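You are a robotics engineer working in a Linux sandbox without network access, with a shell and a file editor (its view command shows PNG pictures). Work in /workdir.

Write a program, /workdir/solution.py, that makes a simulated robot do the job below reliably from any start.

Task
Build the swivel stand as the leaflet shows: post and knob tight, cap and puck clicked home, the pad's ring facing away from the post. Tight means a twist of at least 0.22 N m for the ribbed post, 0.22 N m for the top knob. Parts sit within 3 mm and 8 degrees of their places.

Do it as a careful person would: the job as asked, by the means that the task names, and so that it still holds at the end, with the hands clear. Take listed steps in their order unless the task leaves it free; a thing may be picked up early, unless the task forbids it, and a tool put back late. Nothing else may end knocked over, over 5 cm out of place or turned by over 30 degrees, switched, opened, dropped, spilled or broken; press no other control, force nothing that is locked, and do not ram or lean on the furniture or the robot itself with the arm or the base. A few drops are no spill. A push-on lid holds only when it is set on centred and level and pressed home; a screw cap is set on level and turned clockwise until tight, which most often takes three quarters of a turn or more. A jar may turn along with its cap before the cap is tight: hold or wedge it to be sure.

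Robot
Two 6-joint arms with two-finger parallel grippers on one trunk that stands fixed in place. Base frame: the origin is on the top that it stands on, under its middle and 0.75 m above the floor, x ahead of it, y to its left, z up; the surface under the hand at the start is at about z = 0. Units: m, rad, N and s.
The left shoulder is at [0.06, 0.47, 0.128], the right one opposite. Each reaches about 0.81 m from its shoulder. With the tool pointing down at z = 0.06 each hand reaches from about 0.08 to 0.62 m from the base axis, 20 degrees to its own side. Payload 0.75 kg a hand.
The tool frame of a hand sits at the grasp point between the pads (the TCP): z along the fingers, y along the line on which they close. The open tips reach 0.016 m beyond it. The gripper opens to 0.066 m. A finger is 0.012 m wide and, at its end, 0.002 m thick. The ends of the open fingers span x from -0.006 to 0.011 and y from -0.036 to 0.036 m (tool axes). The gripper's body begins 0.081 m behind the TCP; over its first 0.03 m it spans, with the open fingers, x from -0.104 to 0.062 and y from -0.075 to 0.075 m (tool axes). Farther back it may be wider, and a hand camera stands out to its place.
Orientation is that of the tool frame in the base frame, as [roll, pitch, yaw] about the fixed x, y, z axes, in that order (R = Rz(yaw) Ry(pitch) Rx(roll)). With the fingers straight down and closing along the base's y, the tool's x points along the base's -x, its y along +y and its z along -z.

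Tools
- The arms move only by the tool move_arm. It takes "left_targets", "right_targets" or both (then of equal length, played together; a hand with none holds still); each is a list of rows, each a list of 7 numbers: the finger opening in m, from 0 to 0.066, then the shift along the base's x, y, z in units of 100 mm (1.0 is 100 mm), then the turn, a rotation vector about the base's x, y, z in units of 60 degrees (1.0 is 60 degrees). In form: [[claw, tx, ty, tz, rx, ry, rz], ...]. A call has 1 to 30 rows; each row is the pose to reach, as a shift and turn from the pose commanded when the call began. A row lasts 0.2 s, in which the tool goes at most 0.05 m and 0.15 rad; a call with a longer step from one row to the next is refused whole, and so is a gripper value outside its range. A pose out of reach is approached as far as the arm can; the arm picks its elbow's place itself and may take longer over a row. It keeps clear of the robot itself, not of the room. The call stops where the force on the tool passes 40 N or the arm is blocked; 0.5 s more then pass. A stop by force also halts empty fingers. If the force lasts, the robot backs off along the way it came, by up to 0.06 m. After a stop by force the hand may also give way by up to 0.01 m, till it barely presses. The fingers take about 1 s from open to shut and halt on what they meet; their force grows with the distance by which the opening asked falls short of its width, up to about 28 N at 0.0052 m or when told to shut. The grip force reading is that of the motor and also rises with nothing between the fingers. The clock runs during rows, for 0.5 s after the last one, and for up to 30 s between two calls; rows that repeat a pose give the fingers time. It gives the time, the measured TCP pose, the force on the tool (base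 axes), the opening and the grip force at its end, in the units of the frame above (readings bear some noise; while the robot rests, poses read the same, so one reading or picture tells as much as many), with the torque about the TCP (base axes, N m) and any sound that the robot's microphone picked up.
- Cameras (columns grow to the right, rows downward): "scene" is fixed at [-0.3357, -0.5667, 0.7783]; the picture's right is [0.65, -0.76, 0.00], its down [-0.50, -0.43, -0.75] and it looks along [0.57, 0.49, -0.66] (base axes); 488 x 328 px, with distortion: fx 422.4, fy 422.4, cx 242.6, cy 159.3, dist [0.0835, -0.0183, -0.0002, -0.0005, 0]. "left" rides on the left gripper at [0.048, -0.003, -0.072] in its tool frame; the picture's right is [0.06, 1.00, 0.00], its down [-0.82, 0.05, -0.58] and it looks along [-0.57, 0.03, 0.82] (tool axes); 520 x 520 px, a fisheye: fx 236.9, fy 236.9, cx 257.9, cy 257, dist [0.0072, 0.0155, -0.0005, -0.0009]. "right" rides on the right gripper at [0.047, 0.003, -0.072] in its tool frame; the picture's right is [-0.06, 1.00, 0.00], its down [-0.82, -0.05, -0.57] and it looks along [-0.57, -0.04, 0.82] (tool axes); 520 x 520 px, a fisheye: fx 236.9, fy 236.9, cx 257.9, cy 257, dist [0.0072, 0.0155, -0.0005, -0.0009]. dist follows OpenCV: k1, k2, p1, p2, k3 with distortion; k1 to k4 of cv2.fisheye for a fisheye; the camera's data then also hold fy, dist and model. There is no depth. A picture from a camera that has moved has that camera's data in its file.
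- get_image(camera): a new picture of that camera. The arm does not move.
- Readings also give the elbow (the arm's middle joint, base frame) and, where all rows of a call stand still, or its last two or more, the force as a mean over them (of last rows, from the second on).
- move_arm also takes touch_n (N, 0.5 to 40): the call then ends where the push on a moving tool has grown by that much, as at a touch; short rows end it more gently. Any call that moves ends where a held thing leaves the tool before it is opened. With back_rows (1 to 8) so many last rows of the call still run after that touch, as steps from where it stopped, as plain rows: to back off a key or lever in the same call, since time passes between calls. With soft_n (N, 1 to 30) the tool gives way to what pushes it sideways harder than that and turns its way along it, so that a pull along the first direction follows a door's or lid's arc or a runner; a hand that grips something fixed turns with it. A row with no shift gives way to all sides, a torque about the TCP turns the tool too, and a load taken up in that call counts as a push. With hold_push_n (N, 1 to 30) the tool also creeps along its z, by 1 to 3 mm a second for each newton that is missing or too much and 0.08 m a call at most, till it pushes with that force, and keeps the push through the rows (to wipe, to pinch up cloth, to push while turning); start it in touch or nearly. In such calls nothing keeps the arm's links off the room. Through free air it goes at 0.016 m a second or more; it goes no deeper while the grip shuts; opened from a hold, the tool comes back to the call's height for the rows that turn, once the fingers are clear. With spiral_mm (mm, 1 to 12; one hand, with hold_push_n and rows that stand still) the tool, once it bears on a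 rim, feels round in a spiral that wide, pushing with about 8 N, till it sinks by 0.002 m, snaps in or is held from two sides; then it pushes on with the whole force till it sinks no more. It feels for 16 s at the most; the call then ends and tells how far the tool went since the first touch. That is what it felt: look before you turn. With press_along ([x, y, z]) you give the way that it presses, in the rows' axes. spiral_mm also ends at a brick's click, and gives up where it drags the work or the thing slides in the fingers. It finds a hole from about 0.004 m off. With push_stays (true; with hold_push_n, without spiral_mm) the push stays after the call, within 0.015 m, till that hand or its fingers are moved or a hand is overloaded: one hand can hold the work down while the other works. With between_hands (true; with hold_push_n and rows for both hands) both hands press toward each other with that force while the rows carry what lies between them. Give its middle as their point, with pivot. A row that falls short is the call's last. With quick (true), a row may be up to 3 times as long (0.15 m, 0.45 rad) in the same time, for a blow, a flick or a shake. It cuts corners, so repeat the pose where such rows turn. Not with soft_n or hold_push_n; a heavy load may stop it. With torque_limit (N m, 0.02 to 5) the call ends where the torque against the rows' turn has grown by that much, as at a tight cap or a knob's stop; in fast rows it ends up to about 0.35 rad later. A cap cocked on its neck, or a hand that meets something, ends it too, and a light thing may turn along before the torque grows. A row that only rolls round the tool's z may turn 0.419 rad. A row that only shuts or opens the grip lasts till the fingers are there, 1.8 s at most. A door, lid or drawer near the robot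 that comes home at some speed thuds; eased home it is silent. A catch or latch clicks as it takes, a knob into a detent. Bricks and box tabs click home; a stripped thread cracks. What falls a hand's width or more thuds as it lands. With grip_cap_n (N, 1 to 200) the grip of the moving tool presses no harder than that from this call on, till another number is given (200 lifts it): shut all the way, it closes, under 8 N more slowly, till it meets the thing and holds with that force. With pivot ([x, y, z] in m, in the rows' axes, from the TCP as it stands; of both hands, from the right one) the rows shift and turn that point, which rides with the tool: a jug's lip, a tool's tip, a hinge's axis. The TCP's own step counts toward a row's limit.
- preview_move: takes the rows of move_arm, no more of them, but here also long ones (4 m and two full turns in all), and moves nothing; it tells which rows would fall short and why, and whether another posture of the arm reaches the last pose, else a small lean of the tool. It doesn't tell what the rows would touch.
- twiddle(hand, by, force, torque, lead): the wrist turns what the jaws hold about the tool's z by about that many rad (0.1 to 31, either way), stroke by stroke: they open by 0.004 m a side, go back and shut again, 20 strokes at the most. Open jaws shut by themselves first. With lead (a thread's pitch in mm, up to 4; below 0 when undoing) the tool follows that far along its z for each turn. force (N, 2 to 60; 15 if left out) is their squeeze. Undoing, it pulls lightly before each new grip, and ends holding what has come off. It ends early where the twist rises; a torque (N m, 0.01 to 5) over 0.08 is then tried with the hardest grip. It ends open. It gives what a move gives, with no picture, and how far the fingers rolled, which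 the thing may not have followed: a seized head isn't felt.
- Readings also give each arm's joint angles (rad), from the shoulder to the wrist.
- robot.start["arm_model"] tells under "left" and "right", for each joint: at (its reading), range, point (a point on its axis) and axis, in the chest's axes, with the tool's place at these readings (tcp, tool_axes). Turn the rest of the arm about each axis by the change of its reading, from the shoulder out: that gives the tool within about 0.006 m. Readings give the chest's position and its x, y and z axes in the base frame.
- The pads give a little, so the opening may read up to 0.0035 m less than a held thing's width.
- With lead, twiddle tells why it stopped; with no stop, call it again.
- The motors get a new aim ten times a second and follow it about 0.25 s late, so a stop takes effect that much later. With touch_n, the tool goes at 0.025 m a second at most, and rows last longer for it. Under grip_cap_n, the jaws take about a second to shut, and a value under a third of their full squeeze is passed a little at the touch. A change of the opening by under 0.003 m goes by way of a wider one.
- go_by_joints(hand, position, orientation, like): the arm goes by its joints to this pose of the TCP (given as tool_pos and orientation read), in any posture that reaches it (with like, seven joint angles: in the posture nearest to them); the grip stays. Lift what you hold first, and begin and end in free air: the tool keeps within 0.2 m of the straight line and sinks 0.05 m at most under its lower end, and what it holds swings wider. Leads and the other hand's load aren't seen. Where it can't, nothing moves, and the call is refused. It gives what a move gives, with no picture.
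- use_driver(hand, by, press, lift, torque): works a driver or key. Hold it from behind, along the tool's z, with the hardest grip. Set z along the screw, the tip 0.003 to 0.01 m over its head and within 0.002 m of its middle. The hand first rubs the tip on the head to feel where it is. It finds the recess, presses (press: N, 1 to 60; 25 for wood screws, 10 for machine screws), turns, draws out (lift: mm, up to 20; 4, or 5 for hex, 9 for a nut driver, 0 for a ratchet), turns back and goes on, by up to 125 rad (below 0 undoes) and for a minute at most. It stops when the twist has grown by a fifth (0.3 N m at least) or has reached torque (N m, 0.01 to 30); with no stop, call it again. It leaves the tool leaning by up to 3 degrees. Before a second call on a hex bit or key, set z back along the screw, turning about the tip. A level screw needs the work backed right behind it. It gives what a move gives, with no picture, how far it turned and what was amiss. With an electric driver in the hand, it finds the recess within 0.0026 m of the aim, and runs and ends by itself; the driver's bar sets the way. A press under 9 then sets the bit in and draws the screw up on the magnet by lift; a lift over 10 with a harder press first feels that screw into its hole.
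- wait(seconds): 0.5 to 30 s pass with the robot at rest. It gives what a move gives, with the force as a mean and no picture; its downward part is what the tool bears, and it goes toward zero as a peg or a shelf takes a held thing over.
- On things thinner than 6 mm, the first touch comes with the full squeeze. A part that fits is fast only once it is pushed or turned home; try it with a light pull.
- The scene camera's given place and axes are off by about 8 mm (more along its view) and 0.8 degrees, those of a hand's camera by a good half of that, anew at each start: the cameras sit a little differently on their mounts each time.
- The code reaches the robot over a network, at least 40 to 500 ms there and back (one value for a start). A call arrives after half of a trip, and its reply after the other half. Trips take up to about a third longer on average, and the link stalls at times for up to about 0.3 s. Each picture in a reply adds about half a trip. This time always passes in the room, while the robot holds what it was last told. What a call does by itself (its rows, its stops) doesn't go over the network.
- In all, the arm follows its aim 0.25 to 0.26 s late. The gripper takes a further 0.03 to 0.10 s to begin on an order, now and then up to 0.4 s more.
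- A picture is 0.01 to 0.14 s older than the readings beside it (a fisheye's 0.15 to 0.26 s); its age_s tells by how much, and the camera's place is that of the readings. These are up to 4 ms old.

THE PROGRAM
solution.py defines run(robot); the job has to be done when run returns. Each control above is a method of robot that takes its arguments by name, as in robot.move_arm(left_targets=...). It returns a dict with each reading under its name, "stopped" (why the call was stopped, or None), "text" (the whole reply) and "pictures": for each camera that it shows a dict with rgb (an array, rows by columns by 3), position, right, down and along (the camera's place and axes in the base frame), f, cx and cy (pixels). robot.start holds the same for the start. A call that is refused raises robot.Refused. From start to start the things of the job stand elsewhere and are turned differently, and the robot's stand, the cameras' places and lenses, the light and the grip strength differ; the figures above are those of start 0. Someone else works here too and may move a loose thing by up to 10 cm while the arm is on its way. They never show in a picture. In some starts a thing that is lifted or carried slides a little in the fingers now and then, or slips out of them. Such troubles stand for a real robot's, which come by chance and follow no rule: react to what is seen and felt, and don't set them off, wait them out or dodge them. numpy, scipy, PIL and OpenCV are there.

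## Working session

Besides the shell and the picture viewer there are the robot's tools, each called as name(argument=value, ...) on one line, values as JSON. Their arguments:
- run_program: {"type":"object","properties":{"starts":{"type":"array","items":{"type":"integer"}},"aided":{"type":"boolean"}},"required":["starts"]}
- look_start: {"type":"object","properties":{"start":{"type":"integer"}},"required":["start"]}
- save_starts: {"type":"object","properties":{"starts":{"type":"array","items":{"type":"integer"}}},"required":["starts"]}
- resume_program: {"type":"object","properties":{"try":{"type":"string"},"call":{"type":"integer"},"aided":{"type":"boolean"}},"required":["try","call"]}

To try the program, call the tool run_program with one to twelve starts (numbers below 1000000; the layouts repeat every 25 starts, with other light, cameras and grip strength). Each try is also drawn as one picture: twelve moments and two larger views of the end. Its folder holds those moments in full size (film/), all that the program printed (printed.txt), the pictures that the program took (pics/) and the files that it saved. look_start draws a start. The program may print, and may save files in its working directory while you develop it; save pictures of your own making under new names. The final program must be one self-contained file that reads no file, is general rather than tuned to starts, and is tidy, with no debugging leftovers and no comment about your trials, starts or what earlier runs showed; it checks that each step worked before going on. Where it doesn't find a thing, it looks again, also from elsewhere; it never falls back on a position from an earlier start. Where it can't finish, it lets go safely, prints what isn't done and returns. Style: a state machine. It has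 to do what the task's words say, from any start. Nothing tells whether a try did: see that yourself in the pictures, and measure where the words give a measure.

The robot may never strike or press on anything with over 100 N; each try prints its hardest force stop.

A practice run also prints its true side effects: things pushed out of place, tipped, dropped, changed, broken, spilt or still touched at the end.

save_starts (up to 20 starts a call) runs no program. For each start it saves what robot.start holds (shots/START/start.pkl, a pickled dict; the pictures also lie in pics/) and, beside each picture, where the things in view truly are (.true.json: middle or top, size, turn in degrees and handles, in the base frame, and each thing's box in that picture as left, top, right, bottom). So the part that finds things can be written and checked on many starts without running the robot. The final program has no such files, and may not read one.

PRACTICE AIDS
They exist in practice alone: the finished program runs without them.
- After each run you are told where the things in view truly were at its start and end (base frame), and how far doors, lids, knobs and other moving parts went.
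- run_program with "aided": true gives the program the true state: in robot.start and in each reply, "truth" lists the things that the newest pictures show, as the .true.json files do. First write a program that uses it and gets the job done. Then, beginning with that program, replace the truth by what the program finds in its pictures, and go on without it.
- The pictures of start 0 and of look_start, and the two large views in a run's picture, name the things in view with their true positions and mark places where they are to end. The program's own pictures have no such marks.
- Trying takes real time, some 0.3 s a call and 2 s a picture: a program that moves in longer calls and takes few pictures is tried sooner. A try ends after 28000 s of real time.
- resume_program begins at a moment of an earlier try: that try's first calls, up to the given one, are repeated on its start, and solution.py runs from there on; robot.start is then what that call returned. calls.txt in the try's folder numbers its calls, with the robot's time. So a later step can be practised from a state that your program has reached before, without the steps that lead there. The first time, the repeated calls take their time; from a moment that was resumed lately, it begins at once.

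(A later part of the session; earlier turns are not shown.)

```bash
cd /workdir && cat src/c_vision.py src/d_arm.py
```

```text
# ---------------------------------------------------------------- hand cameras

# Corners of a finger's outline in the tool frame, for the finger at +y with the gripper shut.
FINGER = np.array([[19.58, 27.51, -41.62], [8.69, 0.2, 16.09], [-1.31, -0.14, 15.26], [-30.49, 8.08, -63.94],
                   [-18.64, 7.22, -45.38], [-20.05, 8.39, -74.71]]) * MM
FINGER_EDGES = ((0, 1, 0.4, 0.95, 16), (1, 2, 0.15, 0.85, 6), (2, 3, 0.03, 0.85, 20), (4, 5, 0.5, 0.85, 6))
FINGER_COVER = np.array([[11.5, -1.5, 18], [-2, -1.7, 16], [-30, 6, -64], [-20, 6, -75], [20, 80, -75],
                         [33, 80, -38], [25, 19, -33]]) * MM


@dataclass(eq=False)
class Body:
    """A rigid thing: its solids, and its pose on its parent (the table, another body or an arm)."""
    kind: str
    solids: list
    local: np.ndarray
    parent: object = None
    slot: slice = None

    @property
    def T(self):
        return self.parent.T @ self.local if self.parent else self.local

    def effect(self):
        return adjoint(self.T)

    def correct(self, step):
        self.local = self.local @ pose(step[:3], turn(step[3:]))


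class Lens:
    """A fisheye lens."""

    def __init__(self, picture):
        self.f, self.centre = picture["f"], np.array([picture["cx"], picture["cy"]])
        self.angle = np.linspace(0, 2.0, 801)
        self.radius = self.f * self.angle * np.polyval([*picture["dist"][::-1], 1], self.angle ** 2)

    def project(self, points):
        off_axis = np.maximum(norm(points[..., :2]), 1e-12)
        radius = np.interp(np.arctan2(off_axis, points[..., 2]), self.angle, self.radius)
        return self.centre + points[..., :2] * (radius / off_axis)[..., None]

    def rays(self, pixels):
        offset = pixels - self.centre
        angle = np.interp(norm(offset), self.radius, self.angle)[..., None]
        return np.concatenate([unit(offset) * np.sin(angle), np.cos(angle)], -1)


def sample(image, pixels, how=cv2.INTER_LINEAR):
    """The image's values at pixels of any array shape."""
    flat = pixels.reshape(-1, 2).astype(np.float32)
    grid = np.zeros((len(flat) // 256 + 1, 256, 2), np.float32)
    grid.reshape(-1, 2)[:len(flat)] = flat
    values = cv2.remap(image, grid, None, how).reshape(-1, *image.shape[2:])
    return values[:len(flat)].reshape(*pixels.shape[:-1], *image.shape[2:])


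def finger_points(corners, opening, side):
    return (corners + [0, opening / 2, 0]) * [1, side, 1]


def find_mount(picture, given, opening):
    """The camera's true pose in the tool frame, from where the fingers' outlines lie in its picture."""
    lens, blue = Lens(picture), picture["rgb"][..., 2].astype(np.float32)
    points, tangents = [], []
    for side in (1, -1):
        corners = finger_points(FINGER, opening, side)
        for a, b, first, last, count in FINGER_EDGES:
            points += [corners[a] + t * (corners[b] - corners[a]) for t in np.linspace(first, last, count)]
            tangents += [side * (corners[b] - corners[a])] * count
    points, tangents = np.array(points), np.array(tangents)

    def outline(twist, shift=0.0):
        return lens.project(apply(inverse(nudged(given, twist)), points + shift))

    twist, prior = np.zeros(6), np.diag(1 / np.repeat([4 * MM, 0.006], 3) ** 2)
    outward = unit(outline(twist, 1e-3 * tangents) - outline(twist))[:, ::-1] * [-1, 1]
    shifts = np.array(list(itertools.product(np.arange(-14, 15) * MM, repeat=3)))
    pixels, soft = outline(twist, -shifts[:, None]), cv2.GaussianBlur(np.minimum(blue, 120), (0, 0), 2)
    twist[:3] = shifts[(sample(soft, pixels + 3 * outward) - sample(soft, pixels - 3 * outward)).sum(1).argmax()]
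    sharp = cv2.GaussianBlur(blue, (0, 0), 0.7)
    for reach in (10, 6, 3, 2):
        track = outline(twist)[:, None] + np.arange(-reach, reach + 0.01, 0.25)[:, None] * outward[:, None]
        slope = sample(sharp, track + 0.75 * outward[:, None]) - sample(sharp, track - 0.75 * outward[:, None])
        found = track[np.arange(len(track)), slope.argmax(1)]
        for _ in range(6):
            errors = ((outline(twist) - found) * outward).sum(1) / 0.4
            J = np.array([((outline(twist + d) - outline(twist)) * outward).sum(1) / 0.4e-6 for d in np.eye(6) * 1e-6])
            weighted = J * (slope.max(1) > 20) / (1 + errors ** 2)
            twist = twist - np.linalg.solve(weighted @ J.T + prior, weighted @ errors + prior @ twist)
    return nudged(given, twist)


class Photo:
    """A hand camera's picture, in colours relative to the table's, and where it is free of fingers."""

    def __init__(self, picture, arm):
        self.arm, self.q, self.lens, rgb = arm, arm.q, Lens(picture), picture["rgb"]
        self.rgb = rgb  # DEV
        rows, columns = np.indices(rgb.shape[:2])
        off_centre = np.hypot(columns - self.lens.centre[0], rows - self.lens.centre[1]) / self.lens.f
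        self.free = ((off_centre < 1.135) & (rows < 455)).astype(np.uint8)
        self.free[:3] = self.free[:, :3] = self.free[:, -3:] = 0
        for side in (1, -1):
            corners = apply(inverse(arm.mount), finger_points(FINGER_COVER, arm.width, side))
            outline = np.linspace(corners, np.roll(corners, -1, 0), 12, axis=1).reshape(-1, 3)
            cv2.fillPoly(self.free, [self.lens.project(outline).round().astype(np.int32)], 0)
        seen = rgb[::3, ::3][self.free[::3, ::3] > 0].astype(np.float32)
        blue = seen[(seen[:, 2] > 1.25 * seen[:, 0]) & (seen[:, 1] > 1.15 * seen[:, 0]) & (seen[:, 2] > 80)]
        table = np.percentile(blue, 60, axis=0) if len(blue) > 50 else (110, 155, 185)
        self.grey_ratio = float(table[2] / table[0])
        self.colour = cv2.GaussianBlur(rgb.astype(np.float32) / np.float32(table), (0, 0), 0.6)

    @property
    def camera(self):
        return self.arm.true_pose(self.q) @ self.arm.mount

    @cached_property
    def clutter(self):
        """How surely (0 to 1) each pixel shows something other than the bare table."""
        red, _, blue = cv2.split(self.colour)
        bare = ((red < 1.2 * blue) & (red > 0.7 * blue) & (blue > 0.6) & (self.free > 0)).astype(np.float32)
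        weight = cv2.blur(bare, (61, 61))
        red, blue = (c * (weight + 0.02) / (cv2.blur(c * bare, (61, 61)) + 0.02) for c in (red, blue))
        greyness = (red / (blue + 0.01) - 1) / (self.grey_ratio - 1)
        return np.clip(np.maximum((greyness - 0.2) / 0.25, (0.56 - blue) / 0.14), 0, 1)

    def shows(self, pixels):
        return sample(self.free, pixels, cv2.INTER_NEAREST) > 0


def cast(bodies, origin, rays):
    """Depth, paint and solid number of what each ray meets first among the bodies."""
    depth, paint, number = np.full(len(rays), np.inf), np.zeros(len(rays), int), np.zeros(len(rays), int)
    for k, (body, solid) in enumerate(((b, s) for b in bodies for s in b.solids), 1):
        T = body.T @ solid.frame
        middle = T[:3, 3] + T[:3, 2] * (solid.low + solid.high) / 2 - origin
        bound = solid.half @ solid.half + (solid.high - solid.low) ** 2 / 4
        near = np.flatnonzero((rays @ middle) ** 2 > middle @ middle - bound)
        if len(near):
            d, p = solid.cast((origin - T[:3, 3]) @ T[:3, :3], rays[near] @ T[:3, :3])
            first = d < depth[near]
            depth[near[first]], paint[near[first]], number[near[first]] = d[first], p[first], k
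    return depth, paint, number


@dataclass
class Edges:
    """Points of a body's outline, each with the plane through the camera in which it was seen."""
    points: np.ndarray
    planes: np.ndarray
    weights: np.ndarray
    expected: float
    codes: np.ndarray = None  # DEV

    def errors(self, camera, T):
        """In pixels."""
        return (unit(apply(inverse(camera) @ T, self.points)) * self.planes).sum(1)

    def normal_equations(self, camera, T, scale):
        """Robust least squares for a twist of the body; scale is the error (pixels) still trusted."""
        levers = self.points @ T[:3, :3].T
        sights = levers + T[:3, 3] - camera[:3, 3]
        pull = self.planes @ camera[:3, :3].T / norm(sights)[:, None]
        errors = (sights * pull).sum(1)
        J = np.hstack([pull, cross(levers, pull)])
        weighted = J.T * (self.weights / (1 + (errors / scale) ** 2) ** 2 / max(scale, 0.8) ** 2)
        return weighted @ J, weighted @ errors

    def bias(self, camera, T, focal):
        """Covariance of the error in the pose that blur and glare cause, however many points there are."""
        points = apply(T, self.points)
        sight, radius = points.mean(0) - camera[:3, 3], norm(points - points.mean(0)).mean() + MM
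        pixel = norm(sight) / focal
        C = np.diag(np.repeat([0.2 * pixel, 0.3 * pixel / radius], 3) ** 2)
        C[:3, :3] += np.outer(sight, sight) * (0.4 * pixel / radius) ** 2
        return C

    def agreement(self, camera, T, within=1.0):
        """The share of the expected outline that was seen where the body is thought to be."""
        return (self.weights * (abs(self.errors(camera, T)) < within)).sum() / max(self.expected, 6.0)


def find_edges(photo, camera, wanted, bodies, reach):
    """Look for the outlines of the wanted bodies up to reach pixels from where they are expected."""
    eye, lens, rows = camera[:3, 3], photo.lens, []
    codes = []  # DEV
    for k, body in enumerate(wanted):
        seen_from = inverse(camera) @ body.T
        for solid in body.solids:
            local_eye = apply(inverse(body.T @ solid.frame), eye)
            for shape in filter(None, (solid, solid.hole)):
                marks = shape.marks(local_eye, 3.5 * norm(local_eye - UP * solid.high) / lens.f)
                places, tangents = shape.points(marks)
                rows.append(np.c_[places, apply(seen_from, places), tangents @ seen_from[:3, :3].T,
                                  np.full(len(marks), k)])
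                codes.append(np.c_[marks, np.full((len(marks), 2), [body.solids.index(solid), shape is not solid])])  # DEV
    rows = np.vstack(rows)
    codes = np.vstack(codes)[photo.shows(lens.project(rows[:, 3:6]))]  # DEV
    rows = rows[photo.shows(lens.project(rows[:, 3:6]))]
    pixels = lens.project(rows[:, 3:6])
    along = unit(lens.project(rows[:, 3:6] + 1e-4 * rows[:, 6:9]) - pixels)
    across = along[:, ::-1] * [1, -1]

    flanks = lens.rays(np.vstack([pixels - 0.7 * across, pixels + 0.7 * across])) @ camera[:3, :3].T
    depth, paint, number = (a.reshape(2, -1) for a in cast(bodies, eye, flanks))
    distance = norm(rows[:, 3:6])
    keep = (paint[0] != paint[1]) & (depth.min(0) > distance * 0.96 - 2 * MM) & (depth.min(0) < distance + 4 * MM)
    keep |= (number[0] != number[1]) & (abs(depth.min(0) - distance) < 2 * MM) & (depth.max(0) > distance + 1.5 * MM)
    shade = np.where(depth[0] < depth[1], -0.1, 0.1)[keep, None]
    rows, pixels, along, across, paint = rows[keep], pixels[keep], along[keep], across[keep], paint[:, keep]
    codes = codes[keep]  # DEV
    contrast = np.where((paint[0] == paint[1])[:, None], shade, COLOURS[paint[1]] - COLOURS[paint[0]])
    worth = np.clip(norm(contrast) / 0.8, 0.25, 1) * np.where(paint.sum(0) == STEEL_SIDE + TABLE, 0.3, 1)

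    offsets = np.arange(-reach - 1, reach + 1.01, 0.5)
    track = pixels[:, None] + offsets[:, None] * across[:, None]
    profile = sum(sample(photo.colour, track + d * along[:, None], cv2.INTER_CUBIC) for d in (-1, 0, 1)) / 3
    slope = profile[:, 2:] - profile[:, :-2]
    strength = norm(slope)
    right_way = np.clip(2.5 * (slope * unit(contrast)[:, None]).sum(2) / (strength + 1e-9), 0, 1)
    before, at, after = strength[:, :-2], strength[:, 1:-1], strength[:, 2:]
    merit = (np.sqrt(at) * right_way[:, 1:-1] * np.exp(-0.7 * (offsets[2:-2] / reach) ** 2)
             * ((at >= before) & (at > after) & (at > 0.012) & photo.shows(track[:, 2:-2])))
    best = np.arange(len(rows)), merit.argmax(1)
    bend = np.minimum(before[best] - 2 * at[best] + after[best], -1e-9)
    offset = offsets[2:-2][best[1]] + np.clip(0.25 * (before[best] - after[best]) / bend, -0.5, 0.5)
    found = pixels + offset[:, None] * across
    planes = cross(lens.rays(found - along / 2), lens.rays(found + along / 2))
    planes /= (planes * lens.rays(found + across)).sum(1)[:, None]
    weights = worth * np.minimum(1, at[best] / (0.06 * worth + 0.01)) * (merit[best] > 0)

    edges = {}
    for k, body in enumerate(wanted):
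        own = rows[:, 9] == k
        hit = own & (weights > 0)
        edges[body] = Edges(rows[hit, :3], planes[hit], weights[hit], worth[own].sum())
        edges[body].codes = codes[hit]  # DEV
    return edges


# ---------------------------------------------------------------- arms

SLACK = np.array([4.0, 11, 5, 2.5, 2.5, 6]) * 1e-3
STIFFNESS = np.array([100.0, 170, 150, 20, 40, 9])
ROW_SHIFT, ROW_TURN, MAX_ROWS = 0.046, 0.138, 30


class Setback(Exception):
    """A step did not go as planned; the state machine looks again and tries anew."""


def camera_pose(picture):
    u, _, v = np.linalg.svd(np.stack([picture["right"], picture["down"], picture["along"]], 1))
    return pose(picture["position"], u @ v)


class Arm:
    """One arm: its readings, the errors between them and the truth, and the play that friction causes."""
    parent = None

    def __init__(self, robot, hand):
        self.robot, self.hand, self.slot = robot, hand, None
        self.offsets, self.drift, self.base = np.zeros(6), np.zeros(6), np.eye(4)
        self.read(robot.start)
        picture = robot.start["pictures"][hand]
        self.given_mount = inverse(forward(hand, self.q)) @ camera_pose(picture)
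        self.mount = find_mount(picture, self.given_mount, self.width)
        self.aim, self.opening = self.q.copy(), OPEN
        self.bias, self.slack = np.zeros(6), SLACK.copy()

    # ---- from readings to the truth

    def true_pose(self, q):
        return self.base @ forward(self.hand, q + self.offsets + self.drift)

    def joints(self, T):
        """The joint readings at which the tool truly is at T."""
        return joints_for(self.hand, inverse(self.base) @ T) - self.offsets - self.drift

    def margin(self, T):
        """How far (rad) the tightest joint is from its limit; below zero T is out of reach."""
        q = self.joints(T)
        return min((q - JOINT_MIN).min(), (JOINT_MAX - q).min())

    def effect(self, q=None):
        _, axes, points = joint_axes(self.hand, (self.q if q is None else q) + self.offsets + self.drift)
        joints = adjoint(self.base) @ np.vstack([cross(points, axes).T, axes.T])
        return np.hstack([joints, joints, adjoint(self.base @ pose(SHOULDER[self.hand]))])

    def correct(self, step):
        shoulder = SHOULDER[self.hand]
        self.offsets, self.drift = self.offsets + step[:6], self.drift + step[6:12]
        self.base = self.base @ pose(shoulder + step[12:15], turn(step[15:])) @ pose(-shoulder)
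        self.T = self.true_pose(self.q)

    def read(self, reply):
        R = Rotation.from_euler("xyz", reply[f"{self.hand}_orientation"]).as_matrix()
        self.reply, self.width = reply, reply[f"{self.hand}_grip_width"]
        self.q = joints_for(self.hand, pose(reply[f"{self.hand}_tool_pos"], R))
        self.T = self.true_pose(self.q)

    def photograph(self):
        picture = self.robot.get_image(camera=self.hand)["pictures"][self.hand]
        self.q = joints_for(self.hand, camera_pose(picture) @ inverse(self.given_mount))
        self.T = self.true_pose(self.q)
        return Photo(picture, self)

    # ---- moving

    def send(self, aims, pace=1.0, rest=2, **options):
        """Command a polyline of joint angles, eased at both ends, and then rest for some rows."""
        aims = np.vstack([self.aim, aims])
        poses = [forward(self.hand, aim) for aim in aims]
        steps = np.array([twist_between(a, b) for a, b in zip(poses, poses[1:])])
        times = np.r_[0, np.cumsum(np.maximum(norm(steps[:, :3]) / ROW_SHIFT, norm(steps[:, 3:]) / ROW_TURN) + 1e-9)]
        speeds = np.ones(1)
        while speeds.sum() * 0.2 * pace < times[-1]:
            ramp = np.arange(len(speeds) + 1)
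            speeds = np.minimum(1 + 2 * np.minimum(ramp, ramp[::-1]), 5)
        marks = np.cumsum(np.r_[speeds, np.zeros(rest)]) / speeds.sum() * times[-1]
        rows = np.stack([np.interp(marks, times, column) for column in aims.T], 1)
        for first in range(0, len(rows), MAX_ROWS):
            start, part = forward(self.hand, self.aim), rows[first:first + MAX_ROWS]
            twists = np.array([twist_between(start, forward(self.hand, aim)) for aim in part])
            targets = np.c_[np.full(len(part), self.opening), twists[:, :3] * 10, twists[:, 3:] / (60 * DEG)]
            self.read(self.robot.move_arm(**{f"{self.hand}_targets": targets.tolist()}, **options))
            self.aim = part[-1].copy()
            if self.reply["stopped"]:
                self.aim = self.q + self.bias
                raise Setback(f"the {self.hand} arm stopped: {self.reply['stopped']}")

    def follow(self, path, pace=1.0, rest=2, free=True):
        """Take the joints through the path, each led by its friction; in free air, learn that lead."""
        start, place, aim, aims = self.q, self.q, self.aim, []
        heading, run = np.zeros(6), np.zeros(6)
        for q in path:
            moves = abs(q - place) > (1e-6 if q is path[-1] else 0.003)
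            way = np.where(moves, np.sign(q - place), heading)
            lead = self.bias + way * self.slack
            if not aims:
                aims.append(np.where(moves, place + lead, aim))
            run = np.where(way == heading, run, 0) + moves * abs(q - place)
            heading, place, aim = way, np.where(moves, q, place), np.where(moves, q + lead, aim)
            aims.append(aim)
        self.send(aims, pace, rest)
        trace_move(self, start, path[-1], heading, run, free)  # DEV
        if free and rest:
            self.learn_friction(heading, run, abs(self.q - start).max())

    def learn_friction(self, heading, run, travel):
        surprise = self.aim - self.q - self.bias - heading * self.slack
        long_way = min(1.0, travel / 0.3)
        self.bias += surprise * abs(heading) * (0.4 + 0.6 * long_way)
        self.slack = np.clip(self.slack + heading * surprise * 0.4 * (1 - long_way), 0.3 * SLACK, 2.5 * SLACK)

    def line(self, q, T):
        """Joint angles along the straight way from the posture q to the pose T."""
        goal = self.joints(T)
        unrolled = [self.true_pose(np.r_[end[:5], 0]) for end in (q, goal)]
        twist = twist_between(*unrolled)
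        count = int(max(norm(twist[:3]) / 0.02, norm(twist[3:]) / 0.1, abs(goal[5] - q[5]) / 0.15)) + 1
        return [np.r_[self.joints(nudged(unrolled[0], share * twist))[:5], q[5] + share * (goal[5] - q[5])]
                for share in np.arange(1, count + 1) / count]

    def go(self, *poses, pace=1.0, rest=2):
        path = [self.q]
        for T in poses:
            path += self.line(path[-1], T)
        self.follow(path[1:], pace, rest)

    def trim(self, T, point, level=0.6 * MM):
        """The posture that brings a point of the tool to its place at T by moving as few joints as will do."""
        here = pose(apply(self.T, point), self.T[:3, :3])
        weights = 1 / np.array([0.2 * MM, 0.2 * MM, level, 0.008, 0.008, 0.008])
        J = weights[:, None] * (adjoint(pose(-here[:3, 3])) @ self.effect()[:, :6])
        error = weights * twist_between(here, pose(apply(T, point), T[:3, :3]))
        loaded = np.clip((self.aim - self.q - self.bias) / self.slack, -1, 1)
        choices = []
        for used in itertools.product((0, 1), repeat=6):
            step = np.linalg.lstsq(J * used, error, rcond=1e-9)[0] * used
            scatter = used * norm(J.T) * (0.5e-3 + 0.06 * self.slack * abs(np.sign(step) - loaded))
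            choices.append((norm(J @ step - error) ** 2 + norm(scatter) ** 2, step))
        return self.q + min(choices[1:], key=lambda choice: choice[0])[1]

    def miss(self, T, point=(0, 0, 0)):
        """How far a point of the tool is from its place at T: sideways and in height."""
        error = apply(self.T, point) - apply(T, point)
        return norm(error[:2]), abs(error[2])

    def settle(self, T, within, point=(0, 0, 0.012), level=1.0 * MM, tries=8):
        for _ in range(tries):
            sideways, height = self.miss(T, point)
            if sideways < within and height < level and norm(twist_between(self.T, T)[3:]) < 0.015:
                return True
            self.follow([self.trim(T, point, level * 0.2 * MM / within)], rest=1)
        return False

    def open_to(self, opening, rest=0):
        self.opening = float(np.clip(opening, 0, OPEN))
        self.send([self.aim], rest=rest)

    def anchor(self):
        """Command the present pose outright, so that the aim is known exactly."""
        T = forward(self.hand, self.aim)
        self.read(self.robot.go_by_joints(hand=self.hand, position=T[:3, 3].tolist(),
                                          orientation=Rotation.from_matrix(T[:3, :3]).as_euler("xyz").tolist(),
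                                          like=np.insert(self.aim, 2, 0).tolist()))
```

```bash
cd /workdir && cat src/e_world.py src/f_find.py
```

```text
# ---------------------------------------------------------------- what is known of the scene

TABLE_LOW, TABLE_HIGH = np.array([-0.05, -0.60]), np.array([0.71, 0.61])
DRIFT = np.array([1.0, 1.2, 1.2, 2.5, 2.5, 2.5]) * 1e-3
ARM_PRIOR = np.r_[0.012, 0.012, 0.012, 0.045, 0.03, 0.035, DRIFT, [6 * MM] * 3, 0.004, 0.004, 0]
FIXTURES = ((np.zeros(2), 0.06), (SHOULDER["left"][:2], 0.10), (SHOULDER["right"][:2], 0.10))


def spread(sideways, yaw=0.0, height=0.0, tilt=0.0):
    """Standard deviations of a pose, from mm and degrees."""
    return np.r_[np.array([sideways, sideways, height]) * MM, np.array([tilt, tilt, yaw]) * DEG]


def on_free_table(points):
    inside = ((points[..., :2] > TABLE_LOW) & (points[..., :2] < TABLE_HIGH)).all(-1)
    return inside & np.all([norm(points[..., :2] - middle) > radius for middle, radius in FIXTURES], axis=0)


def ground(camera, rays, height):
    """Where rays of the camera meet a level plane."""
    rays = rays @ camera[:3, :3].T
    return camera[:3, 3] + rays * ((height - camera[2, 3]) / np.minimum(rays[..., 2:], -0.05))


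def small_blobs(photo):
    """Rays to the middles of the small things that stand free on the table, and their likely heights."""
    count, labels, stats, middles = cv2.connectedComponentsWithStats((photo.clutter > 0.5).astype(np.uint8))
    cut = np.bincount(labels[cv2.erode(photo.free, np.ones((5, 5), np.uint8)) == 0], minlength=count) > 0
    camera, rays = photo.camera, photo.lens.rays(middles)
    places = ground(camera, rays, 7 * MM)
    distance = norm(places - camera[:3, 3])
    size = stats[:, 2:4].max(1) * distance / photo.lens.f
    dark = np.bincount(labels.ravel(), photo.colour[..., 0].ravel()) < 0.85 * stats[:, 4]
    good = (~cut & (size > 0.016) & (size < 0.058) & (stats[:, 4] > 0.4 * stats[:, 2] * stats[:, 3])
            & (distance < 1.8 * camera[2, 3]) & on_free_table(places))
    return rays[good], np.where(dark, 15 * MM, 9 * MM)[good, None]


class World:
    """The bodies, and one Kalman filter over their poses and the arms' errors."""

    def __init__(self, arms):
        self.arms, self.bodies, self.nodes, self.P, self.last_view = arms, [], [], np.zeros((0, 0)), {}
        for arm in arms:
            self.reset(arm, ARM_PRIOR)

    def reset(self, node, sigma):
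        if node not in self.nodes:
            node.slot = slice(len(self.P), len(self.P) + len(sigma))
            self.nodes, self.P = self.nodes + [node], np.pad(self.P, (0, len(sigma)))
        self.P[node.slot], self.P[:, node.slot] = 0, 0
        self.loosen(node, sigma)

    def loosen(self, node, sigma):
        """Add uncertainty; a body's is given in the base's axes."""
        axes = np.kron(np.eye(2), node.T[:3, :3]) if isinstance(node, Body) else np.eye(len(sigma))
        self.P[node.slot, node.slot] += axes.T @ np.diag(sigma ** 2) @ axes

    def put(self, body, parent, local, sigma):
        body.parent, body.local = parent, local
        if body not in self.bodies:
            self.bodies.append(body)
        self.reset(body, sigma)

    def effect(self, node, *posture):
        """The twist of a node, about the base's origin, for each of the filter's unknowns."""
        J = self.effect(node.parent) if node.parent else np.zeros((6, len(self.P)))
        J[:, node.slot] = node.effect(*posture)
        return J

    def correct(self, step):
        for node in self.nodes:
            node.correct(step[node.slot])

    def step(self, H, g, gone):
        """One Gauss-Newton step of an update that has already gone some way from the prior."""
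        step = -np.linalg.solve(np.eye(len(g)) + self.P @ H, self.P @ g + gone)
        self.correct(step)
        return gone + step

    def calibrate(self, photos):
        """Find the arms' errors roughly, so that blobs seen in several photos fall on the same spots."""
        blobs = [small_blobs(photo) for photo in photos]
        source = np.repeat(np.arange(len(photos)), [len(rays) for rays, _ in blobs])
        gone = np.zeros(len(self.P))
        for scale in np.geomspace(30 * MM, 5 * MM, 24):
            places, J = [], []
            for photo, (rays, heights) in zip(photos, blobs):
                camera, effect = photo.camera, self.effect(photo.arm, photo.q)
                for place in ground(camera, rays, heights):
                    sight = place - camera[:3, 3]
                    places.append(place[:2])
                    J.append(np.c_[np.eye(2), -sight[:2] / sight[2]] @ np.c_[np.eye(3), -skew(place)] @ effect)
            places, J = np.array(places), np.array(J)
            pairs = (source[:, None] != source) / (1 + (norm(places[:, None] - places) / scale) ** 2) ** 3
            pairs /= np.sqrt(np.outer(1 + pairs.sum(1), 1 + pairs.sum(1))) * (scale / 7) ** 2
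            coupling = np.diag(pairs.sum(1)) - pairs
            H = sum(J[:, k].T @ coupling @ J[:, k] for k in (0, 1))
            gone = self.step(H, sum(J[:, k].T @ coupling @ places[:, k] for k in (0, 1)), gone)
        self.P = np.linalg.solve(np.eye(len(H)) + self.P @ H / 16, self.P)

    def absorb(self, photo, reaches=(6, 3, 2)):
        """Update everything from one photo; gives the agreement of each body that it shows well enough."""
        arm = photo.arm
        kept = 0.97 * np.exp(-norm(photo.q - self.last_view.get(arm, np.inf)) / 0.4)
        drift = slice(arm.slot.start + 6, arm.slot.start + 12)
        self.P[drift] *= kept
        self.P[:, drift] *= kept
        self.P[drift, drift] += np.diag(DRIFT ** 2) * (1 - kept ** 2)
        arm.correct(np.r_[np.zeros(6), (kept - 1) * arm.drift, np.zeros(6)])
        self.last_view[arm], trusted = photo.q, self.bodies
        for _ in range(2):
            gone = np.zeros(len(self.P))
            for reach in reaches:
                edges = find_edges(photo, photo.camera, self.bodies, self.bodies, reach)
                for _ in range(3):
                    H, g = self.evidence(photo, {body: edges[body] for body in trusted}, reach / 2)
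                    gone = self.step(H, g, gone)
            agreement = {b: e.agreement(photo.camera, b.T) for b, e in edges.items() if e.expected > 10}
            doubtful = [body for body in trusted if agreement.get(body, 1) < 0.3]
            if not doubtful or trusted is not self.bodies:
                break
            trusted = [body for body in trusted if body not in doubtful]
            self.correct(-gone)
        self.P = np.linalg.solve(np.eye(len(H)) + self.P @ H, self.P)
        self.P = (self.P + self.P.T) / 2
        trace_photo(self, photo, edges, agreement)  # DEV
        return agreement

    def evidence(self, photo, edges, scale):
        H, g = np.zeros_like(self.P), np.zeros(len(self.P))
        camera, camera_effect = photo.camera, self.effect(photo.arm, photo.q)
        for body, outline in edges.items():
            if len(outline.points) > 5:
                T = body.T
                A = adjoint(pose(-T[:3, 3])) @ (self.effect(body) - camera_effect)
                own_H, own_g = outline.normal_equations(camera, T, scale)
                soften = np.linalg.inv(np.eye(6) + own_H @ outline.bias(camera, T, photo.lens.f))
                H, g = H + A.T @ soften @ own_H @ A, g + A.T @ soften @ own_g
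        return H, g


# ---------------------------------------------------------------- finding parts on the table

CELL = 2 * MM
# The turns (degrees) at which a kind's footprint is sought, and further ones that give the same footprint.
FOOTPRINT_TURNS = {"collar": range(0, 360, 10), "link": range(0, 180, 6), "socket": range(0, 180, 30),
                   "pad in holder": range(0, 180, 6), "leaflet": range(-20, 21, 2)}
ALIASES = {"plate": range(0, 90, 15), "link": (0, 180), "pad in holder": (0, 180), "socket": (0, 45, 90, 135)}
TALL = ("cradle", "socket", "post")


def hidden_by(bodies, photo):
    """Which pixels of the photo the bodies cover."""
    camera, size = photo.camera, photo.free.shape[0]
    pixels = np.indices((size // 2, size // 2))[::-1].reshape(2, -1).T * 2 + 0.5
    depth = cast(bodies, camera[:3, 3], photo.lens.rays(pixels) @ camera[:3, :3].T)[0]
    covered = np.isfinite(depth).astype(np.uint8).reshape(size // 2, -1)
    return cv2.dilate(cv2.resize(covered, (size, size), interpolation=cv2.INTER_NEAREST), np.ones((5, 5), np.uint8))


def corners(solids):
    return np.vstack([apply(s.frame, list(itertools.product(*np.c_[-s.half, s.half], (s.low, s.high)))) for s in solids])


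def turned_on_table(solids, yaw):
    """The pose in which the thing stands on the table's origin with its middle."""
    points = corners(solids)
    return pose(R=rz(yaw)) @ pose((points.min(0) + points.max(0)) * [-0.5, -0.5, 0])


def footprint(solids, T):
    """A template that rewards clutter under the thing and bare table round it."""
    half = int(abs(apply(T, corners(solids))[:, :2]).max() / CELL) + 6
    grid = (np.indices((2 * half + 1,) * 2).reshape(2, -1).T - half) * CELL
    depth = cast([Body("", solids, T)], 20 * UP, unit(np.c_[grid, np.full(len(grid), -20.0)]))[0]
    inside = np.isfinite(depth).reshape(2 * half + 1, -1).astype(np.float32)
    near, far = (cv2.dilate(inside, cv2.getStructuringElement(cv2.MORPH_ELLIPSE, (n, n))) for n in (3, 11))
    return (inside / inside.sum() - (far - near) / (far - near).sum()) / 2


class Search:
    """Looks for parts in what some photos show besides the bodies already known."""

    def __init__(self, known, photos):
        self.known, self.photos = known, photos
        self.cameras = {photo: photo.camera for photo in photos}
        self.open = {photo: photo.free & ~hidden_by(known, photo) for photo in photos}
        self.low, self.high = self.occupancy(5 * MM), self.occupancy(18 * MM)

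    def occupancy(self, height):
        """A plan of the table at that height: 1 for clutter, -1 for none and 0 where no photo tells."""
        grid = np.stack(np.meshgrid(*map(np.arange, TABLE_LOW, TABLE_HIGH, (CELL, CELL)), [height], indexing="ij"), -1)[:, :, 0]
        total = weights = 0
        for photo, camera in self.cameras.items():
            points = apply(inverse(camera), grid)
            pixels = photo.lens.project(points)
            weight = sample(self.open[photo], pixels, cv2.INTER_NEAREST) * np.minimum(camera[2, 3] / norm(points), 0.85) ** 4
            total, weights = total + weight * sample(photo.clutter, pixels), weights + weight
        sure = np.clip((total / (weights + 1e-9) - 0.55) / 0.25, -1, 1)
        return (sure * np.minimum(1, weights / 0.08) * on_free_table(grid)).astype(np.float32)

    def guesses(self, kind, count):
        plan = self.high if kind in TALL else self.low
        yaws, solids = np.array(FOOTPRINT_TURNS.get(kind, (0,))) * DEG, SHAPES[kind]
        matches = np.array([cv2.filter2D(plan, -1, footprint(solids, turned_on_table(solids, yaw)),
                                         borderType=cv2.BORDER_CONSTANT) for yaw in yaws])
        best = matches.max(0)
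        for _ in range(count):
            row, column = np.unravel_index(best.argmax(), best.shape)
            if best[row, column] < 0.35:
                return
            yaw, place = yaws[matches[:, row, column].argmax()], np.r_[TABLE_LOW + CELL * np.array([row, column]), 0]
            yield [Body(kind, solids, shifted(turned_on_table(solids, yaw + alias * DEG), place))
                   for alias in ALIASES.get(kind, (0,))]
            cv2.circle(best, (int(column), int(row)), 10, 0, -1)

    def best_photos(self, body, count=4):
        def merit(photo):
            sight = apply(inverse(self.cameras[photo]), body.T[:3, 3] + [[0, 0, 0.01], [0.012, 0, 0], [-0.006, 0.01, 0], [-0.006, -0.01, 0]])
            return sample(self.open[photo], photo.lens.project(sight), cv2.INTER_NEAREST).mean() ** 2 / norm(sight[0])
        return [photo for photo in sorted(self.photos, key=merit, reverse=True)[:count] if merit(photo) > 0]

    def fit(self, body):
        """Slide and turn the body onto the edges near it; gives how well it then explains the photos."""
        photos, edges = self.best_photos(body), {}
        bodies = [body] + [other for other in self.known if norm(other.T[:2, 3] - body.T[:2, 3]) < 0.25]
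        prior = np.diag(spread(6, 15) ** 2)
        for reach in (6, 3, 2):
            edges = {self.cameras[p].tobytes(): (self.cameras[p], find_edges(p, self.cameras[p], [body], bodies, reach)[body]) for p in photos}
            for _ in range(3):
                terms = [e.normal_equations(camera, body.T, reach / 2) for camera, e in edges.values()]
                H, g = sum((t[0] for t in terms), np.zeros((6, 6))), sum((t[1] for t in terms), np.zeros(6))
                body.local = nudged(body.local, -np.linalg.solve(np.eye(6) + prior @ H, prior @ g))
        outline = np.mean([e.agreement(camera, body.T, 1.5) for camera, e in edges.values()] or 0)
        paint = np.mean([self.likeness(body, photo) for photo in photos] or 0)
        body.detail = outline, paint  # DEV
        return (outline + paint) / 2

    def likeness(self, body, photo):
        """How well (0 to 1) the colours on and round the body suit its paints."""
        camera = self.cameras[photo]
        outline = photo.lens.project(apply(inverse(camera) @ body.T, corners(body.solids)))
        low, high = (np.clip(a, 0, len(photo.free) - 1).astype(int) for a in (outline.min(0) - 7, outline.max(0) + 7))
        window = np.s_[low[1]:high[1] + 1, low[0]:high[0] + 1]
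        pixels = np.mgrid[window][::-1].transpose(1, 2, 0)
        paint = cast([body], camera[:3, 3], photo.lens.rays(pixels.reshape(-1, 2)) @ camera[:3, :3].T)[1].reshape(pixels.shape[:2])
        red, green, blue = cv2.split(photo.colour[window])
        clutter, usable = photo.clutter[window], self.open[photo][window] > 0
        near, far = (cv2.dilate((paint > 0).astype(np.uint8), np.ones((n, n), np.uint8)) > 0 for n in (3, 11))
        dark, reddish = np.clip((0.95 - red) / 0.2, 0, 1), np.clip(red / (green + 0.01) - 1.8, 0, 1)
        bright = np.clip((red - 0.6) / 0.3, 0, 1) * clutter * (1 - reddish)
        white = np.exp(-0.5 * ((blue - 1.13) / 0.14) ** 2)
        suits = np.select([(paint == DARK) | (paint == DARK_SIDE), paint == WHITE, paint == STEEL, paint == RED, paint >= CREAM],
                          [dark, bright * (0.4 + 0.6 * white), bright * (1 - 0.3 * white), reddish, bright], -1)
        on, beside = usable & (suits >= 0), usable & far & ~near
        return suits[on].sum() / (on.sum() + 1) * (1 - clutter[beside].sum() / (beside.sum() + 1))

    def find(self, kinds):
        """One body for as many of the kinds as can be made out."""
        spots, fits = [], {}
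        for kind in dict.fromkeys(kinds):
            for trials in self.guesses(kind, len(kinds) + 3):
                score, body = max(((self.fit(body), body) for body in trials), key=lambda fit: fit[0])
                spot = next((k for k, p in enumerate(spots) if norm(p - body.T[:2, 3]) < 0.02), len(spots))
                spots[spot:spot + 1] = spots[spot:spot + 1] or [body.T[:2, 3]]
                if score > fits.get((kind, spot), (0.45,))[0]:
                    fits[kind, spot] = score, body
        scores = np.array([[fits.get((kind, k), (0,))[0] for k in range(len(spots))] for kind in kinds])
        self.fits = fits  # DEV
        return [fits[kinds[i], k][1] for i, k in zip(*linear_sum_assignment(-scores)) if scores[i, k] > 0]
```

```bash
cd /workdir && cat src/g_plan.py src/h_task.py
```

```text
# ---------------------------------------------------------------- the leaflet's steps

ANY_TURN = tuple(range(0, 360, 15))


@dataclass(frozen=True)
class Grip:
    """How a part is held: the finger tips' place on it and its width there (mm), and the hand's headings."""
    tips: tuple
    width: float
    headings: tuple = ANY_TURN
    most_lean: float = 40

    def tool(self, heading, lean, screw=False):
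        """The tool's pose in the part's frame; what is to be screwed is held on the wrist's axis."""
        rise = 5 * (np.cos(lean * DEG) + abs(np.sin(lean * DEG)))
        pinch = pose((np.array(self.tips) + rise * UP) * MM, rz(heading * DEG) @ ry(-lean * DEG) @ DOWN)
        return pinch @ pose((0 if screw else -3 * MM, 0, -11 * MM))


GRIPS = {
    "plate": Grip((0, 0, 26), 21.5), "slug": Grip((0, 0, 6), 27), "cover": Grip((0, 0, 27), 40, most_lean=30),
    "trim": Grip((0, 0, 2), 41), "post": Grip((0, 0, 20), 38), "glide": Grip((0, 0, 2), 38),
    "collar": Grip((0, 0, 7), 47, (-15, 0, 15, 165, 180, 195)), "knob": Grip((0, 0, 4), 37.5),
    "cradle": Grip((0, 0, 16), 35.5), "link": Grip((-19, 0, 4), 17, (0, 180)), "puck": Grip((0, 0, 5.5), 27.5),
    "cap": Grip((0, 0, 2.5), 17.5), "socket": Grip((0, 0, 20), 20, (0, 180)), "pad": Grip((0, 0, 103), 7.5, (0, 180)),
}


@dataclass(eq=False)
class Step:
    """A part goes onto its carrier from above. Sizes in mm: its seat there, and how far above the seat
    the two first meet (entry) and it is clear of the carrier (clear)."""
    name: str
    kind: str
    carrier: str
    seat: tuple
    entry: float
    clear: float
    turns: tuple = ANY_TURN
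    fixing: str = "rests"
    body: Body = None


def leaflet_steps():
    return [Step(f"slug {k + 1}", "slug", "plate", (*at, 7.5), 3.5, 4) for k, at in enumerate(POCKETS)] + [
        Step("cover", "cover", "plate", (0, 0, 4), 25, 56),
        Step("trim ring", "trim", "plate", (0, 0, 38), 7, 22),
        Step("post", "post", "plate", (0, 0, 46), 14, 14, fixing="screws"),
        Step("lower glide ring", "glide", "post", (0, 0, 40), 32, 46),
        Step("collar", "collar", "post", (0, 0, 48), 24, 38),
        Step("upper glide ring", "glide", "post", (0, 0, 65), 7, 21),
        Step("knob", "knob", "post", (0, 0, 73), 13, 13, fixing="screws"),
        Step("cradle", "cradle", "collar", (*ROUND_PIN, 9), 13, 13),
        Step("link", "link", "collar", (*SQUARE_PIN, 9), 15, 25, turns=(0,)),
        Step("puck", "puck", "cradle", (0, 0, 21.5), 4, 4, fixing="clicks"),
        Step("cap", "cap", "collar", (*SQUARE_PIN, 25), 8, 8, fixing="clicks"),
        Step("socket", "socket", "link", (*LINK_PIN, 15.5), 11, 12, turns=(0, 180)),
        Step("pad", "pad", "socket", (0, 0, 14), 22, 22, turns=(0,))]


# ---------------------------------------------------------------- keeping clear of things

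WALL_X, WALL_Y = 0.705, 0.612
PASSING, CLOSE = 14 * MM, 2.5 * MM


def lattice(low, high, step):
    """Points on the surface of a box, from mm."""
    axes = [np.linspace(a, b, int(np.ceil((b - a) / step)) + 1) for a, b in zip(low, high)]
    points = np.array(list(itertools.product(*axes)))
    return points[(np.isclose(points, low) | np.isclose(points, high)).any(1)] * MM


HAND_BODY = np.vstack([lattice((-45, -80, -125), (66, 80, -76), 23), lattice((-130, -40, -160), (-45, 40, -76), 23),
                       lattice((30, -22, -76), (72, 22, -54), 22), lattice((-50, -50, -250), (50, 50, -150), 50)])
FINGER_BODY = np.array([(x, y, 16 - back) for back in (0, 5, 11, 18, 26, 36, 48, 62, 78)
                        for x in np.linspace(-1.5 - 0.37 * back, 9 + 0.22 * back, 3)
                        for y in (0, min(2.5 + 0.47 * back, 40))]) * MM


def hand_points(opening):
    return np.vstack([HAND_BODY] + [finger_points(FINGER_BODY, opening, side) for side in (1, -1)])


def surface_points(solids):
    return np.vstack([s.points(np.c_[rim, np.full(len(rim), level), np.zeros(len(rim))])[0]
                      for s in solids for rim in [s.rim(0.012)] for level in (0, 1)])


def clearance(points, bodies, far=0.05):
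    """The least distance from the points to the bodies, the walls, the mast and the arms' feet."""
    least = min(far, WALL_X - points[:, 0].max(), WALL_Y - points[:, 1].max())
    low, high = points.min(0) - far, points.max(0) + far
    for body in bodies + FURNITURE:
        T = body.T
        box_corners = apply(T, corners(body.solids))
        first, last = box_corners.min(0), box_corners.max(0)
        if (first < high).all() and (last > low).all():
            near = points[((points > first - far) & (points < last + far)).all(1)]
            for solid in body.solids:
                least = solid.distance(apply(inverse(T @ solid.frame), near)).min(initial=least)
    return least


FURNITURE = [Body("mast", [disc(56, 0, 30, DARK), disc(32, 0, 1000, DARK)], pose())] + [
    Body("foot", [box((102, 102), 75, 0, 20, DARK), disc(72, 0, 170, DARK)], pose(SHOULDER[hand] * [1, 1, 0])) for hand in HANDS]


def posture_margin(arm, q):
    """Below zero where a joint is beyond its limit or the upper arm leans back too near the wall."""
    corner = SHOULDER[arm.hand] + rz(SIDE[arm.hand] * q[0])[:, 0] * 0.3 * np.sin(q[1])
    return min((q - JOINT_MIN).min(), (JOINT_MAX - q).min(), 10 * (WALL_Y - 0.065 - corner[1]))


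def pose_cost(arm, T, rise, points, obstacles):
    """How awkward it is to come down from that far above onto the pose T; infinite where it can't be done."""
    postures = [arm.joints(shifted(T, height * UP)) for height in (0, rise)]
    margin = min(posture_margin(arm, q) for q in postures)
    if margin < 0.06:
        return np.inf
    placed = apply(T, points)
    room = clearance(np.vstack([placed + height * UP for height in np.arange(0, rise + 0.01, 0.015)]), obstacles)
    if room < CLOSE or placed[:, 2].min() < 0:
        return np.inf
    return 0.25 * abs(postures[0][5]) + abs(postures[0][3]) + 6 * max(0, 0.35 - margin) + 120 * max(0, 0.012 - room)


def hand_pose(hand, x, y, z, heading, lean=0):
    """A pose of the left hand with the fingers down, or its mirror image for the right."""
    return pose((x, -SIDE[hand] * y, z), rz(-SIDE[hand] * heading * DEG) @ ry(-lean * DEG) @ DOWN)


def find_route(arm, goal, points, obstacles):
    """Joint angles along a way to the goal on which the points of the hand stay clear, or None."""
    start, dice = arm.T, np.random.default_rng(0)
    wanted = min([PASSING] + [clearance(apply(T, points), obstacles) - MM for T in (start, goal)])
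    least_margin = min(0, posture_margin(arm, arm.q))

    def raised(T, height):
        return shifted(T, max(0, height - T[2, 3]) * UP)

    def detour():
        share, bearing, reach = dice.uniform(), dice.uniform(0, 1.5), dice.uniform(0.28, 0.48)
        via = hand_pose(arm.hand, 0.06 + reach * np.cos(bearing), 0.47 - reach * np.sin(bearing), dice.uniform(0.08, 0.3), -bearing / DEG)
        roll = SIDE[arm.hand] * (share * arm.q[5] + (1 - share) * arm.joints(goal)[5])
        return [shifted(start, dice.choice([0, 0.04, 0.1]) * UP), via @ pose(R=rz(roll)),
                shifted(goal, dice.choice([0, 0.04, 0.1]) * UP), goal]

    def length(way):
        return norm(np.diff([T[:3, 3] for T in [start] + way], axis=0)).sum()

    ways = [[raised(start, z), raised(goal, z), goal] for z in np.arange(min(start[2, 3], goal[2, 3]), 0.32, 0.02)]
    for way in sorted(ways + [detour() for _ in range(250)], key=lambda way: length(way) + 0.05 * len(way)):
        path = [arm.q]
        for T in way:
            path += arm.line(path[-1], T)
        if min(posture_margin(arm, q) for q in path) >= least_margin:
            swept = np.vstack([apply(arm.true_pose(q), points) for q in path])
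            if swept[:, 2].min() > min(0.008, apply(start, points)[:, 2].min() - MM) and clearance(swept, obstacles, PASSING) >= wanted:
                return path[1:]
    return None


# ---------------------------------------------------------------- handling parts

PARK = (0.33, 0.47, 0.24, 0)
SURVEY = ((0.20, 0.10, 0.21, -80), (0.31, 0.04, 0.2, -50), (0.42, 0.13, 0.21, 0, 8), (0.45, 0.28, 0.21, -60),
          (0.47, 0.42, 0.21, 10, 8), (0.30, 0.42, 0.21, 60), (0.33, 0.22, 0.22, 0), (0.19, 0.19, 0.2, -50, -8))
HOVER = 15 * MM


class Fitter:
    """What the two hands can do with the parts."""

    def __init__(self, robot):
        self.arms = [Arm(robot, hand) for hand in HANDS]
        self.world = World(self.arms)

    def part(self, kind):
        return next((body for body in self.world.bodies if body.kind == kind), None)

    def held(self, arm):
        return next((body for body in self.world.bodies if body.parent is arm), None)

    def others(self, *bodies):
        return [other for other in self.world.bodies if other not in bodies]

    def look(self, arm, reaches=(8, 4, 2)):
        self.photo = arm.photograph()
        return self.world.absorb(self.photo, reaches)

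    def travel(self, arm, goal, opening=None, rest=2):
        load, points = self.held(arm), hand_points(max(arm.width, opening or 0))
        if load:
            points = np.vstack([points, apply(load.local, surface_points(load.solids))])
        path = find_route(arm, goal, points, self.others(load))
        if path is None:
            raise Setback(f"the {arm.hand} arm finds no free way")
        arm.opening = arm.opening if opening is None else opening
        arm.follow(path, rest=rest)

    def park(self, arm):
        home = hand_pose(arm.hand, *PARK)
        if arm.miss(home)[0] > 0.03:
            self.travel(arm, home)

    def survey(self):
        photos = []
        for arm in self.arms:
            arm.anchor()
        self.park(self.arms[1])
        for arm in self.arms:
            for view in SURVEY:
                self.travel(arm, hand_pose(arm.hand, *view))
                photos.append(arm.photograph())
            self.park(arm)
        world = self.world
        world.calibrate(photos)
        small = ["slug"] * 4 + ["trim", "glide", "glide", "puck", "cap", "knob"]
        for stages in ([small + ["plate", "cover"]], [["leaflet", "pad in holder"], ["plate", "cover", "collar", "link"], small + ["post", "cradle", "socket"]]):
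            world.bodies = []
            for kinds in stages:
                for body in Search(world.bodies, photos).find(kinds):
                    world.put(body, None, body.T, spread(4, 4))
            for photo in photos:
                world.absorb(photo, (6, 3, 2))
        holder = self.part("pad in holder")
        holder.kind, holder.solids = "holder", SHAPES["holder"]
        world.put(Body("pad", SHAPES["pad"], None), holder, pose(7 * MM * UP), spread(1, 1, 0.3, 1))

    def goals(self, step):
        seat = self.part(step.carrier).T @ pose(np.array(step.seat) * MM)
        if step.kind == "collar":
            away = seat[:3, 3] - SHOULDER["right"]
            return [seat @ pose(R=rz(np.arctan2(away[1], away[0]) - yaw_of(seat) - a * DEG)) for a in (90, 75)]
        return [seat @ pose(R=rz(a * DEG)) for a in step.turns]

    def plan_transfer(self, body, goals, rise, screw=False):
        """The best arm and grip (the tool's pose on the body) for taking the body to one of the goals."""
        grip, obstacles, plans = GRIPS[body.kind], self.others(body), []
        wide, narrow = hand_points(min(OPEN, (grip.width + 20) * MM)), hand_points((grip.width + 8) * MM)
        for lean in (0,) if screw else (0, 10, -10, 20, -20, 30, -30, 40, -40):
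            if abs(lean) > grip.most_lean or plans and min(plan[0] for plan in plans) < 0.06 * abs(lean) + 0.3:
                break
            for arm in self.arms:
                costs = {}
                for heading in grip.headings:
                    tool = grip.tool(heading, lean, screw)
                    cost = pose_cost(arm, body.T @ tool, 0.04, wide, obstacles) + 0.06 * abs(lean)
                    for goal in goals if np.isfinite(cost) else ():
                        key = ((goal @ tool).round(3) + 0.0).tobytes()
                        if key not in costs:
                            costs[key] = pose_cost(arm, goal @ tool, rise, narrow, obstacles)
                        plans.append((cost + costs[key], arm, tool))
        best = min(plans, key=lambda plan: plan[0], default=(np.inf,))
        return best[1:] if np.isfinite(best[0]) else None

    def pick(self, arm, body, tool):
        grip, world = GRIPS[body.kind], self.world
        for other in self.arms:
            if other is not arm:
                self.park(other)
        rise = corners(body.solids)[:, 2].max() - grip.tips[2] * MM + HOVER
        self.travel(arm, shifted(body.T @ tool, rise * UP), min(OPEN, (grip.width + 20) * MM))
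        world.loosen(body, spread(2, 2))
        if self.look(arm).get(body, 0) < 0.5:
            raise Setback(f"the {body.kind} is not where it was")
        arm.go(shifted(body.T @ tool, 0.5 * MM * UP), pace=0.4, rest=1)
        arm.settle(body.T @ tool, 1.2 * MM, level=1.0 * MM, tries=4)
        arm.open_to(0, rest=1)
        local = inverse(arm.T) @ body.T
        note("pick", body.kind, arm.hand, "width", arm.width, "off", twist_between(inverse(tool), local) * 1e3)  # DEV
        if abs(arm.width - grip.width * MM) > 4.5 * MM:
            raise Setback(f"the fingers missed the {body.kind}")
        wanted = inverse(tool)
        world.put(body, arm, pose(wanted[:3, 3] + (apply(local, np.array(grip.tips) * MM) - apply(wanted, np.array(grip.tips) * MM)) * [1, 0, 1], wanted[:3, :3]), spread(1, 1.5, 0.5, 1.5))
        arm.go(shifted(arm.T, (0.04 if body.kind == "pad" else 0.02) * UP), pace=0.5)
        seen = self.look(arm)
        note("   in hand", seen.get(body), twist_between(wanted, body.local) * 1e3)  # DEV

    def best_goal(self, arm, body, goals, rise):
        points, obstacles = hand_points(arm.width + 8 * MM), self.others(body)
        costs = [pose_cost(arm, goal @ inverse(body.local), rise, points, obstacles) for goal in goals]
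        if not np.isfinite(min(costs)):
            raise Setback(f"the {body.kind} can't be brought to its place as it is held")
        return int(np.argmin(costs))

    def release(self, arm, body, parent, local):
        arm.open_to(arm.width + 10 * MM)
        self.world.put(body, parent, local, spread(1, 2, 1, 1) if parent else spread(2, 3))
        rise = corners(body.solids)[:, 2].max() - GRIPS[body.kind].tips[2] * MM + HOVER
        arm.go(shifted(arm.T, rise * UP), pace=0.5)
        return self.look(arm).get(body, 0)

    def set_down(self, arm, body, goals):
        goal = goals[self.best_goal(arm, body, [shifted(g, 2 * MM * UP) for g in goals], 0.02)]
        T = goal @ inverse(body.local)
        self.travel(arm, shifted(T, 0.02 * UP))
        arm.follow(arm.line(arm.q, shifted(T, -2.5 * MM * UP)), pace=0.25, free=False)
        return self.release(arm, body, None, pose(body.T[:3, 3] * [1, 1, 0], rz(yaw_of(body.T))))

    def insert(self, arm, step):
        body, carrier, world = step.body, self.part(step.carrier), self.world
        goals = self.goals(step)
        seat = inverse(carrier.T) @ goals[self.best_goal(arm, body, [shifted(g, 3 * MM * UP) for g in goals], step.clear * MM + HOVER)]

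        def tool(height):
            return shifted(carrier.T @ seat @ inverse(body.local), height * UP)

        def offset():
            return (body.T - carrier.T @ seat)[:3, 3]

        self.travel(arm, tool(step.clear * MM + HOVER))
        world.loosen(self.part("plate"), spread(1, 1))
        seen = self.look(arm)
        note("   hover", seen.get(body), seen.get(carrier), offset() * 1e3)  # DEV
        entry = step.entry * MM
        for attempt in range(8):
            arm.go(tool(entry + 4 * MM), pace=0.4)
            if attempt == 0:
                self.look(arm)
            arm.settle(tool(entry + 4 * MM), 0.6 * MM, body.local[:3, 3], 2 * MM, 4)
            before = offset()  # DEV
            arm.follow(arm.line(arm.q, tool(entry - 8 * MM)), pace=0.2, free=False)
            after = offset()  # DEV
            world.loosen(self.part("plate"), spread(0.5, 0.5))
            world.loosen(body, spread(0.3, 0.3, 0.2, 0.5))
            seen = self.look(arm)
            note("   peck", before * 1e3, after * 1e3, offset() * 1e3, "entry", step.entry, seen.get(body), seen.get(carrier))  # DEV
            if offset()[2] < entry - 2 * MM:
                break
        else:
            raise Setback(f"the {step.name} does not go on")
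        if entry > 5 * MM:
            arm.follow(arm.line(arm.q, tool(-4 * MM)), pace=0.2, free=False)
            note("   down", offset() * 1e3)  # DEV
        return seat
```

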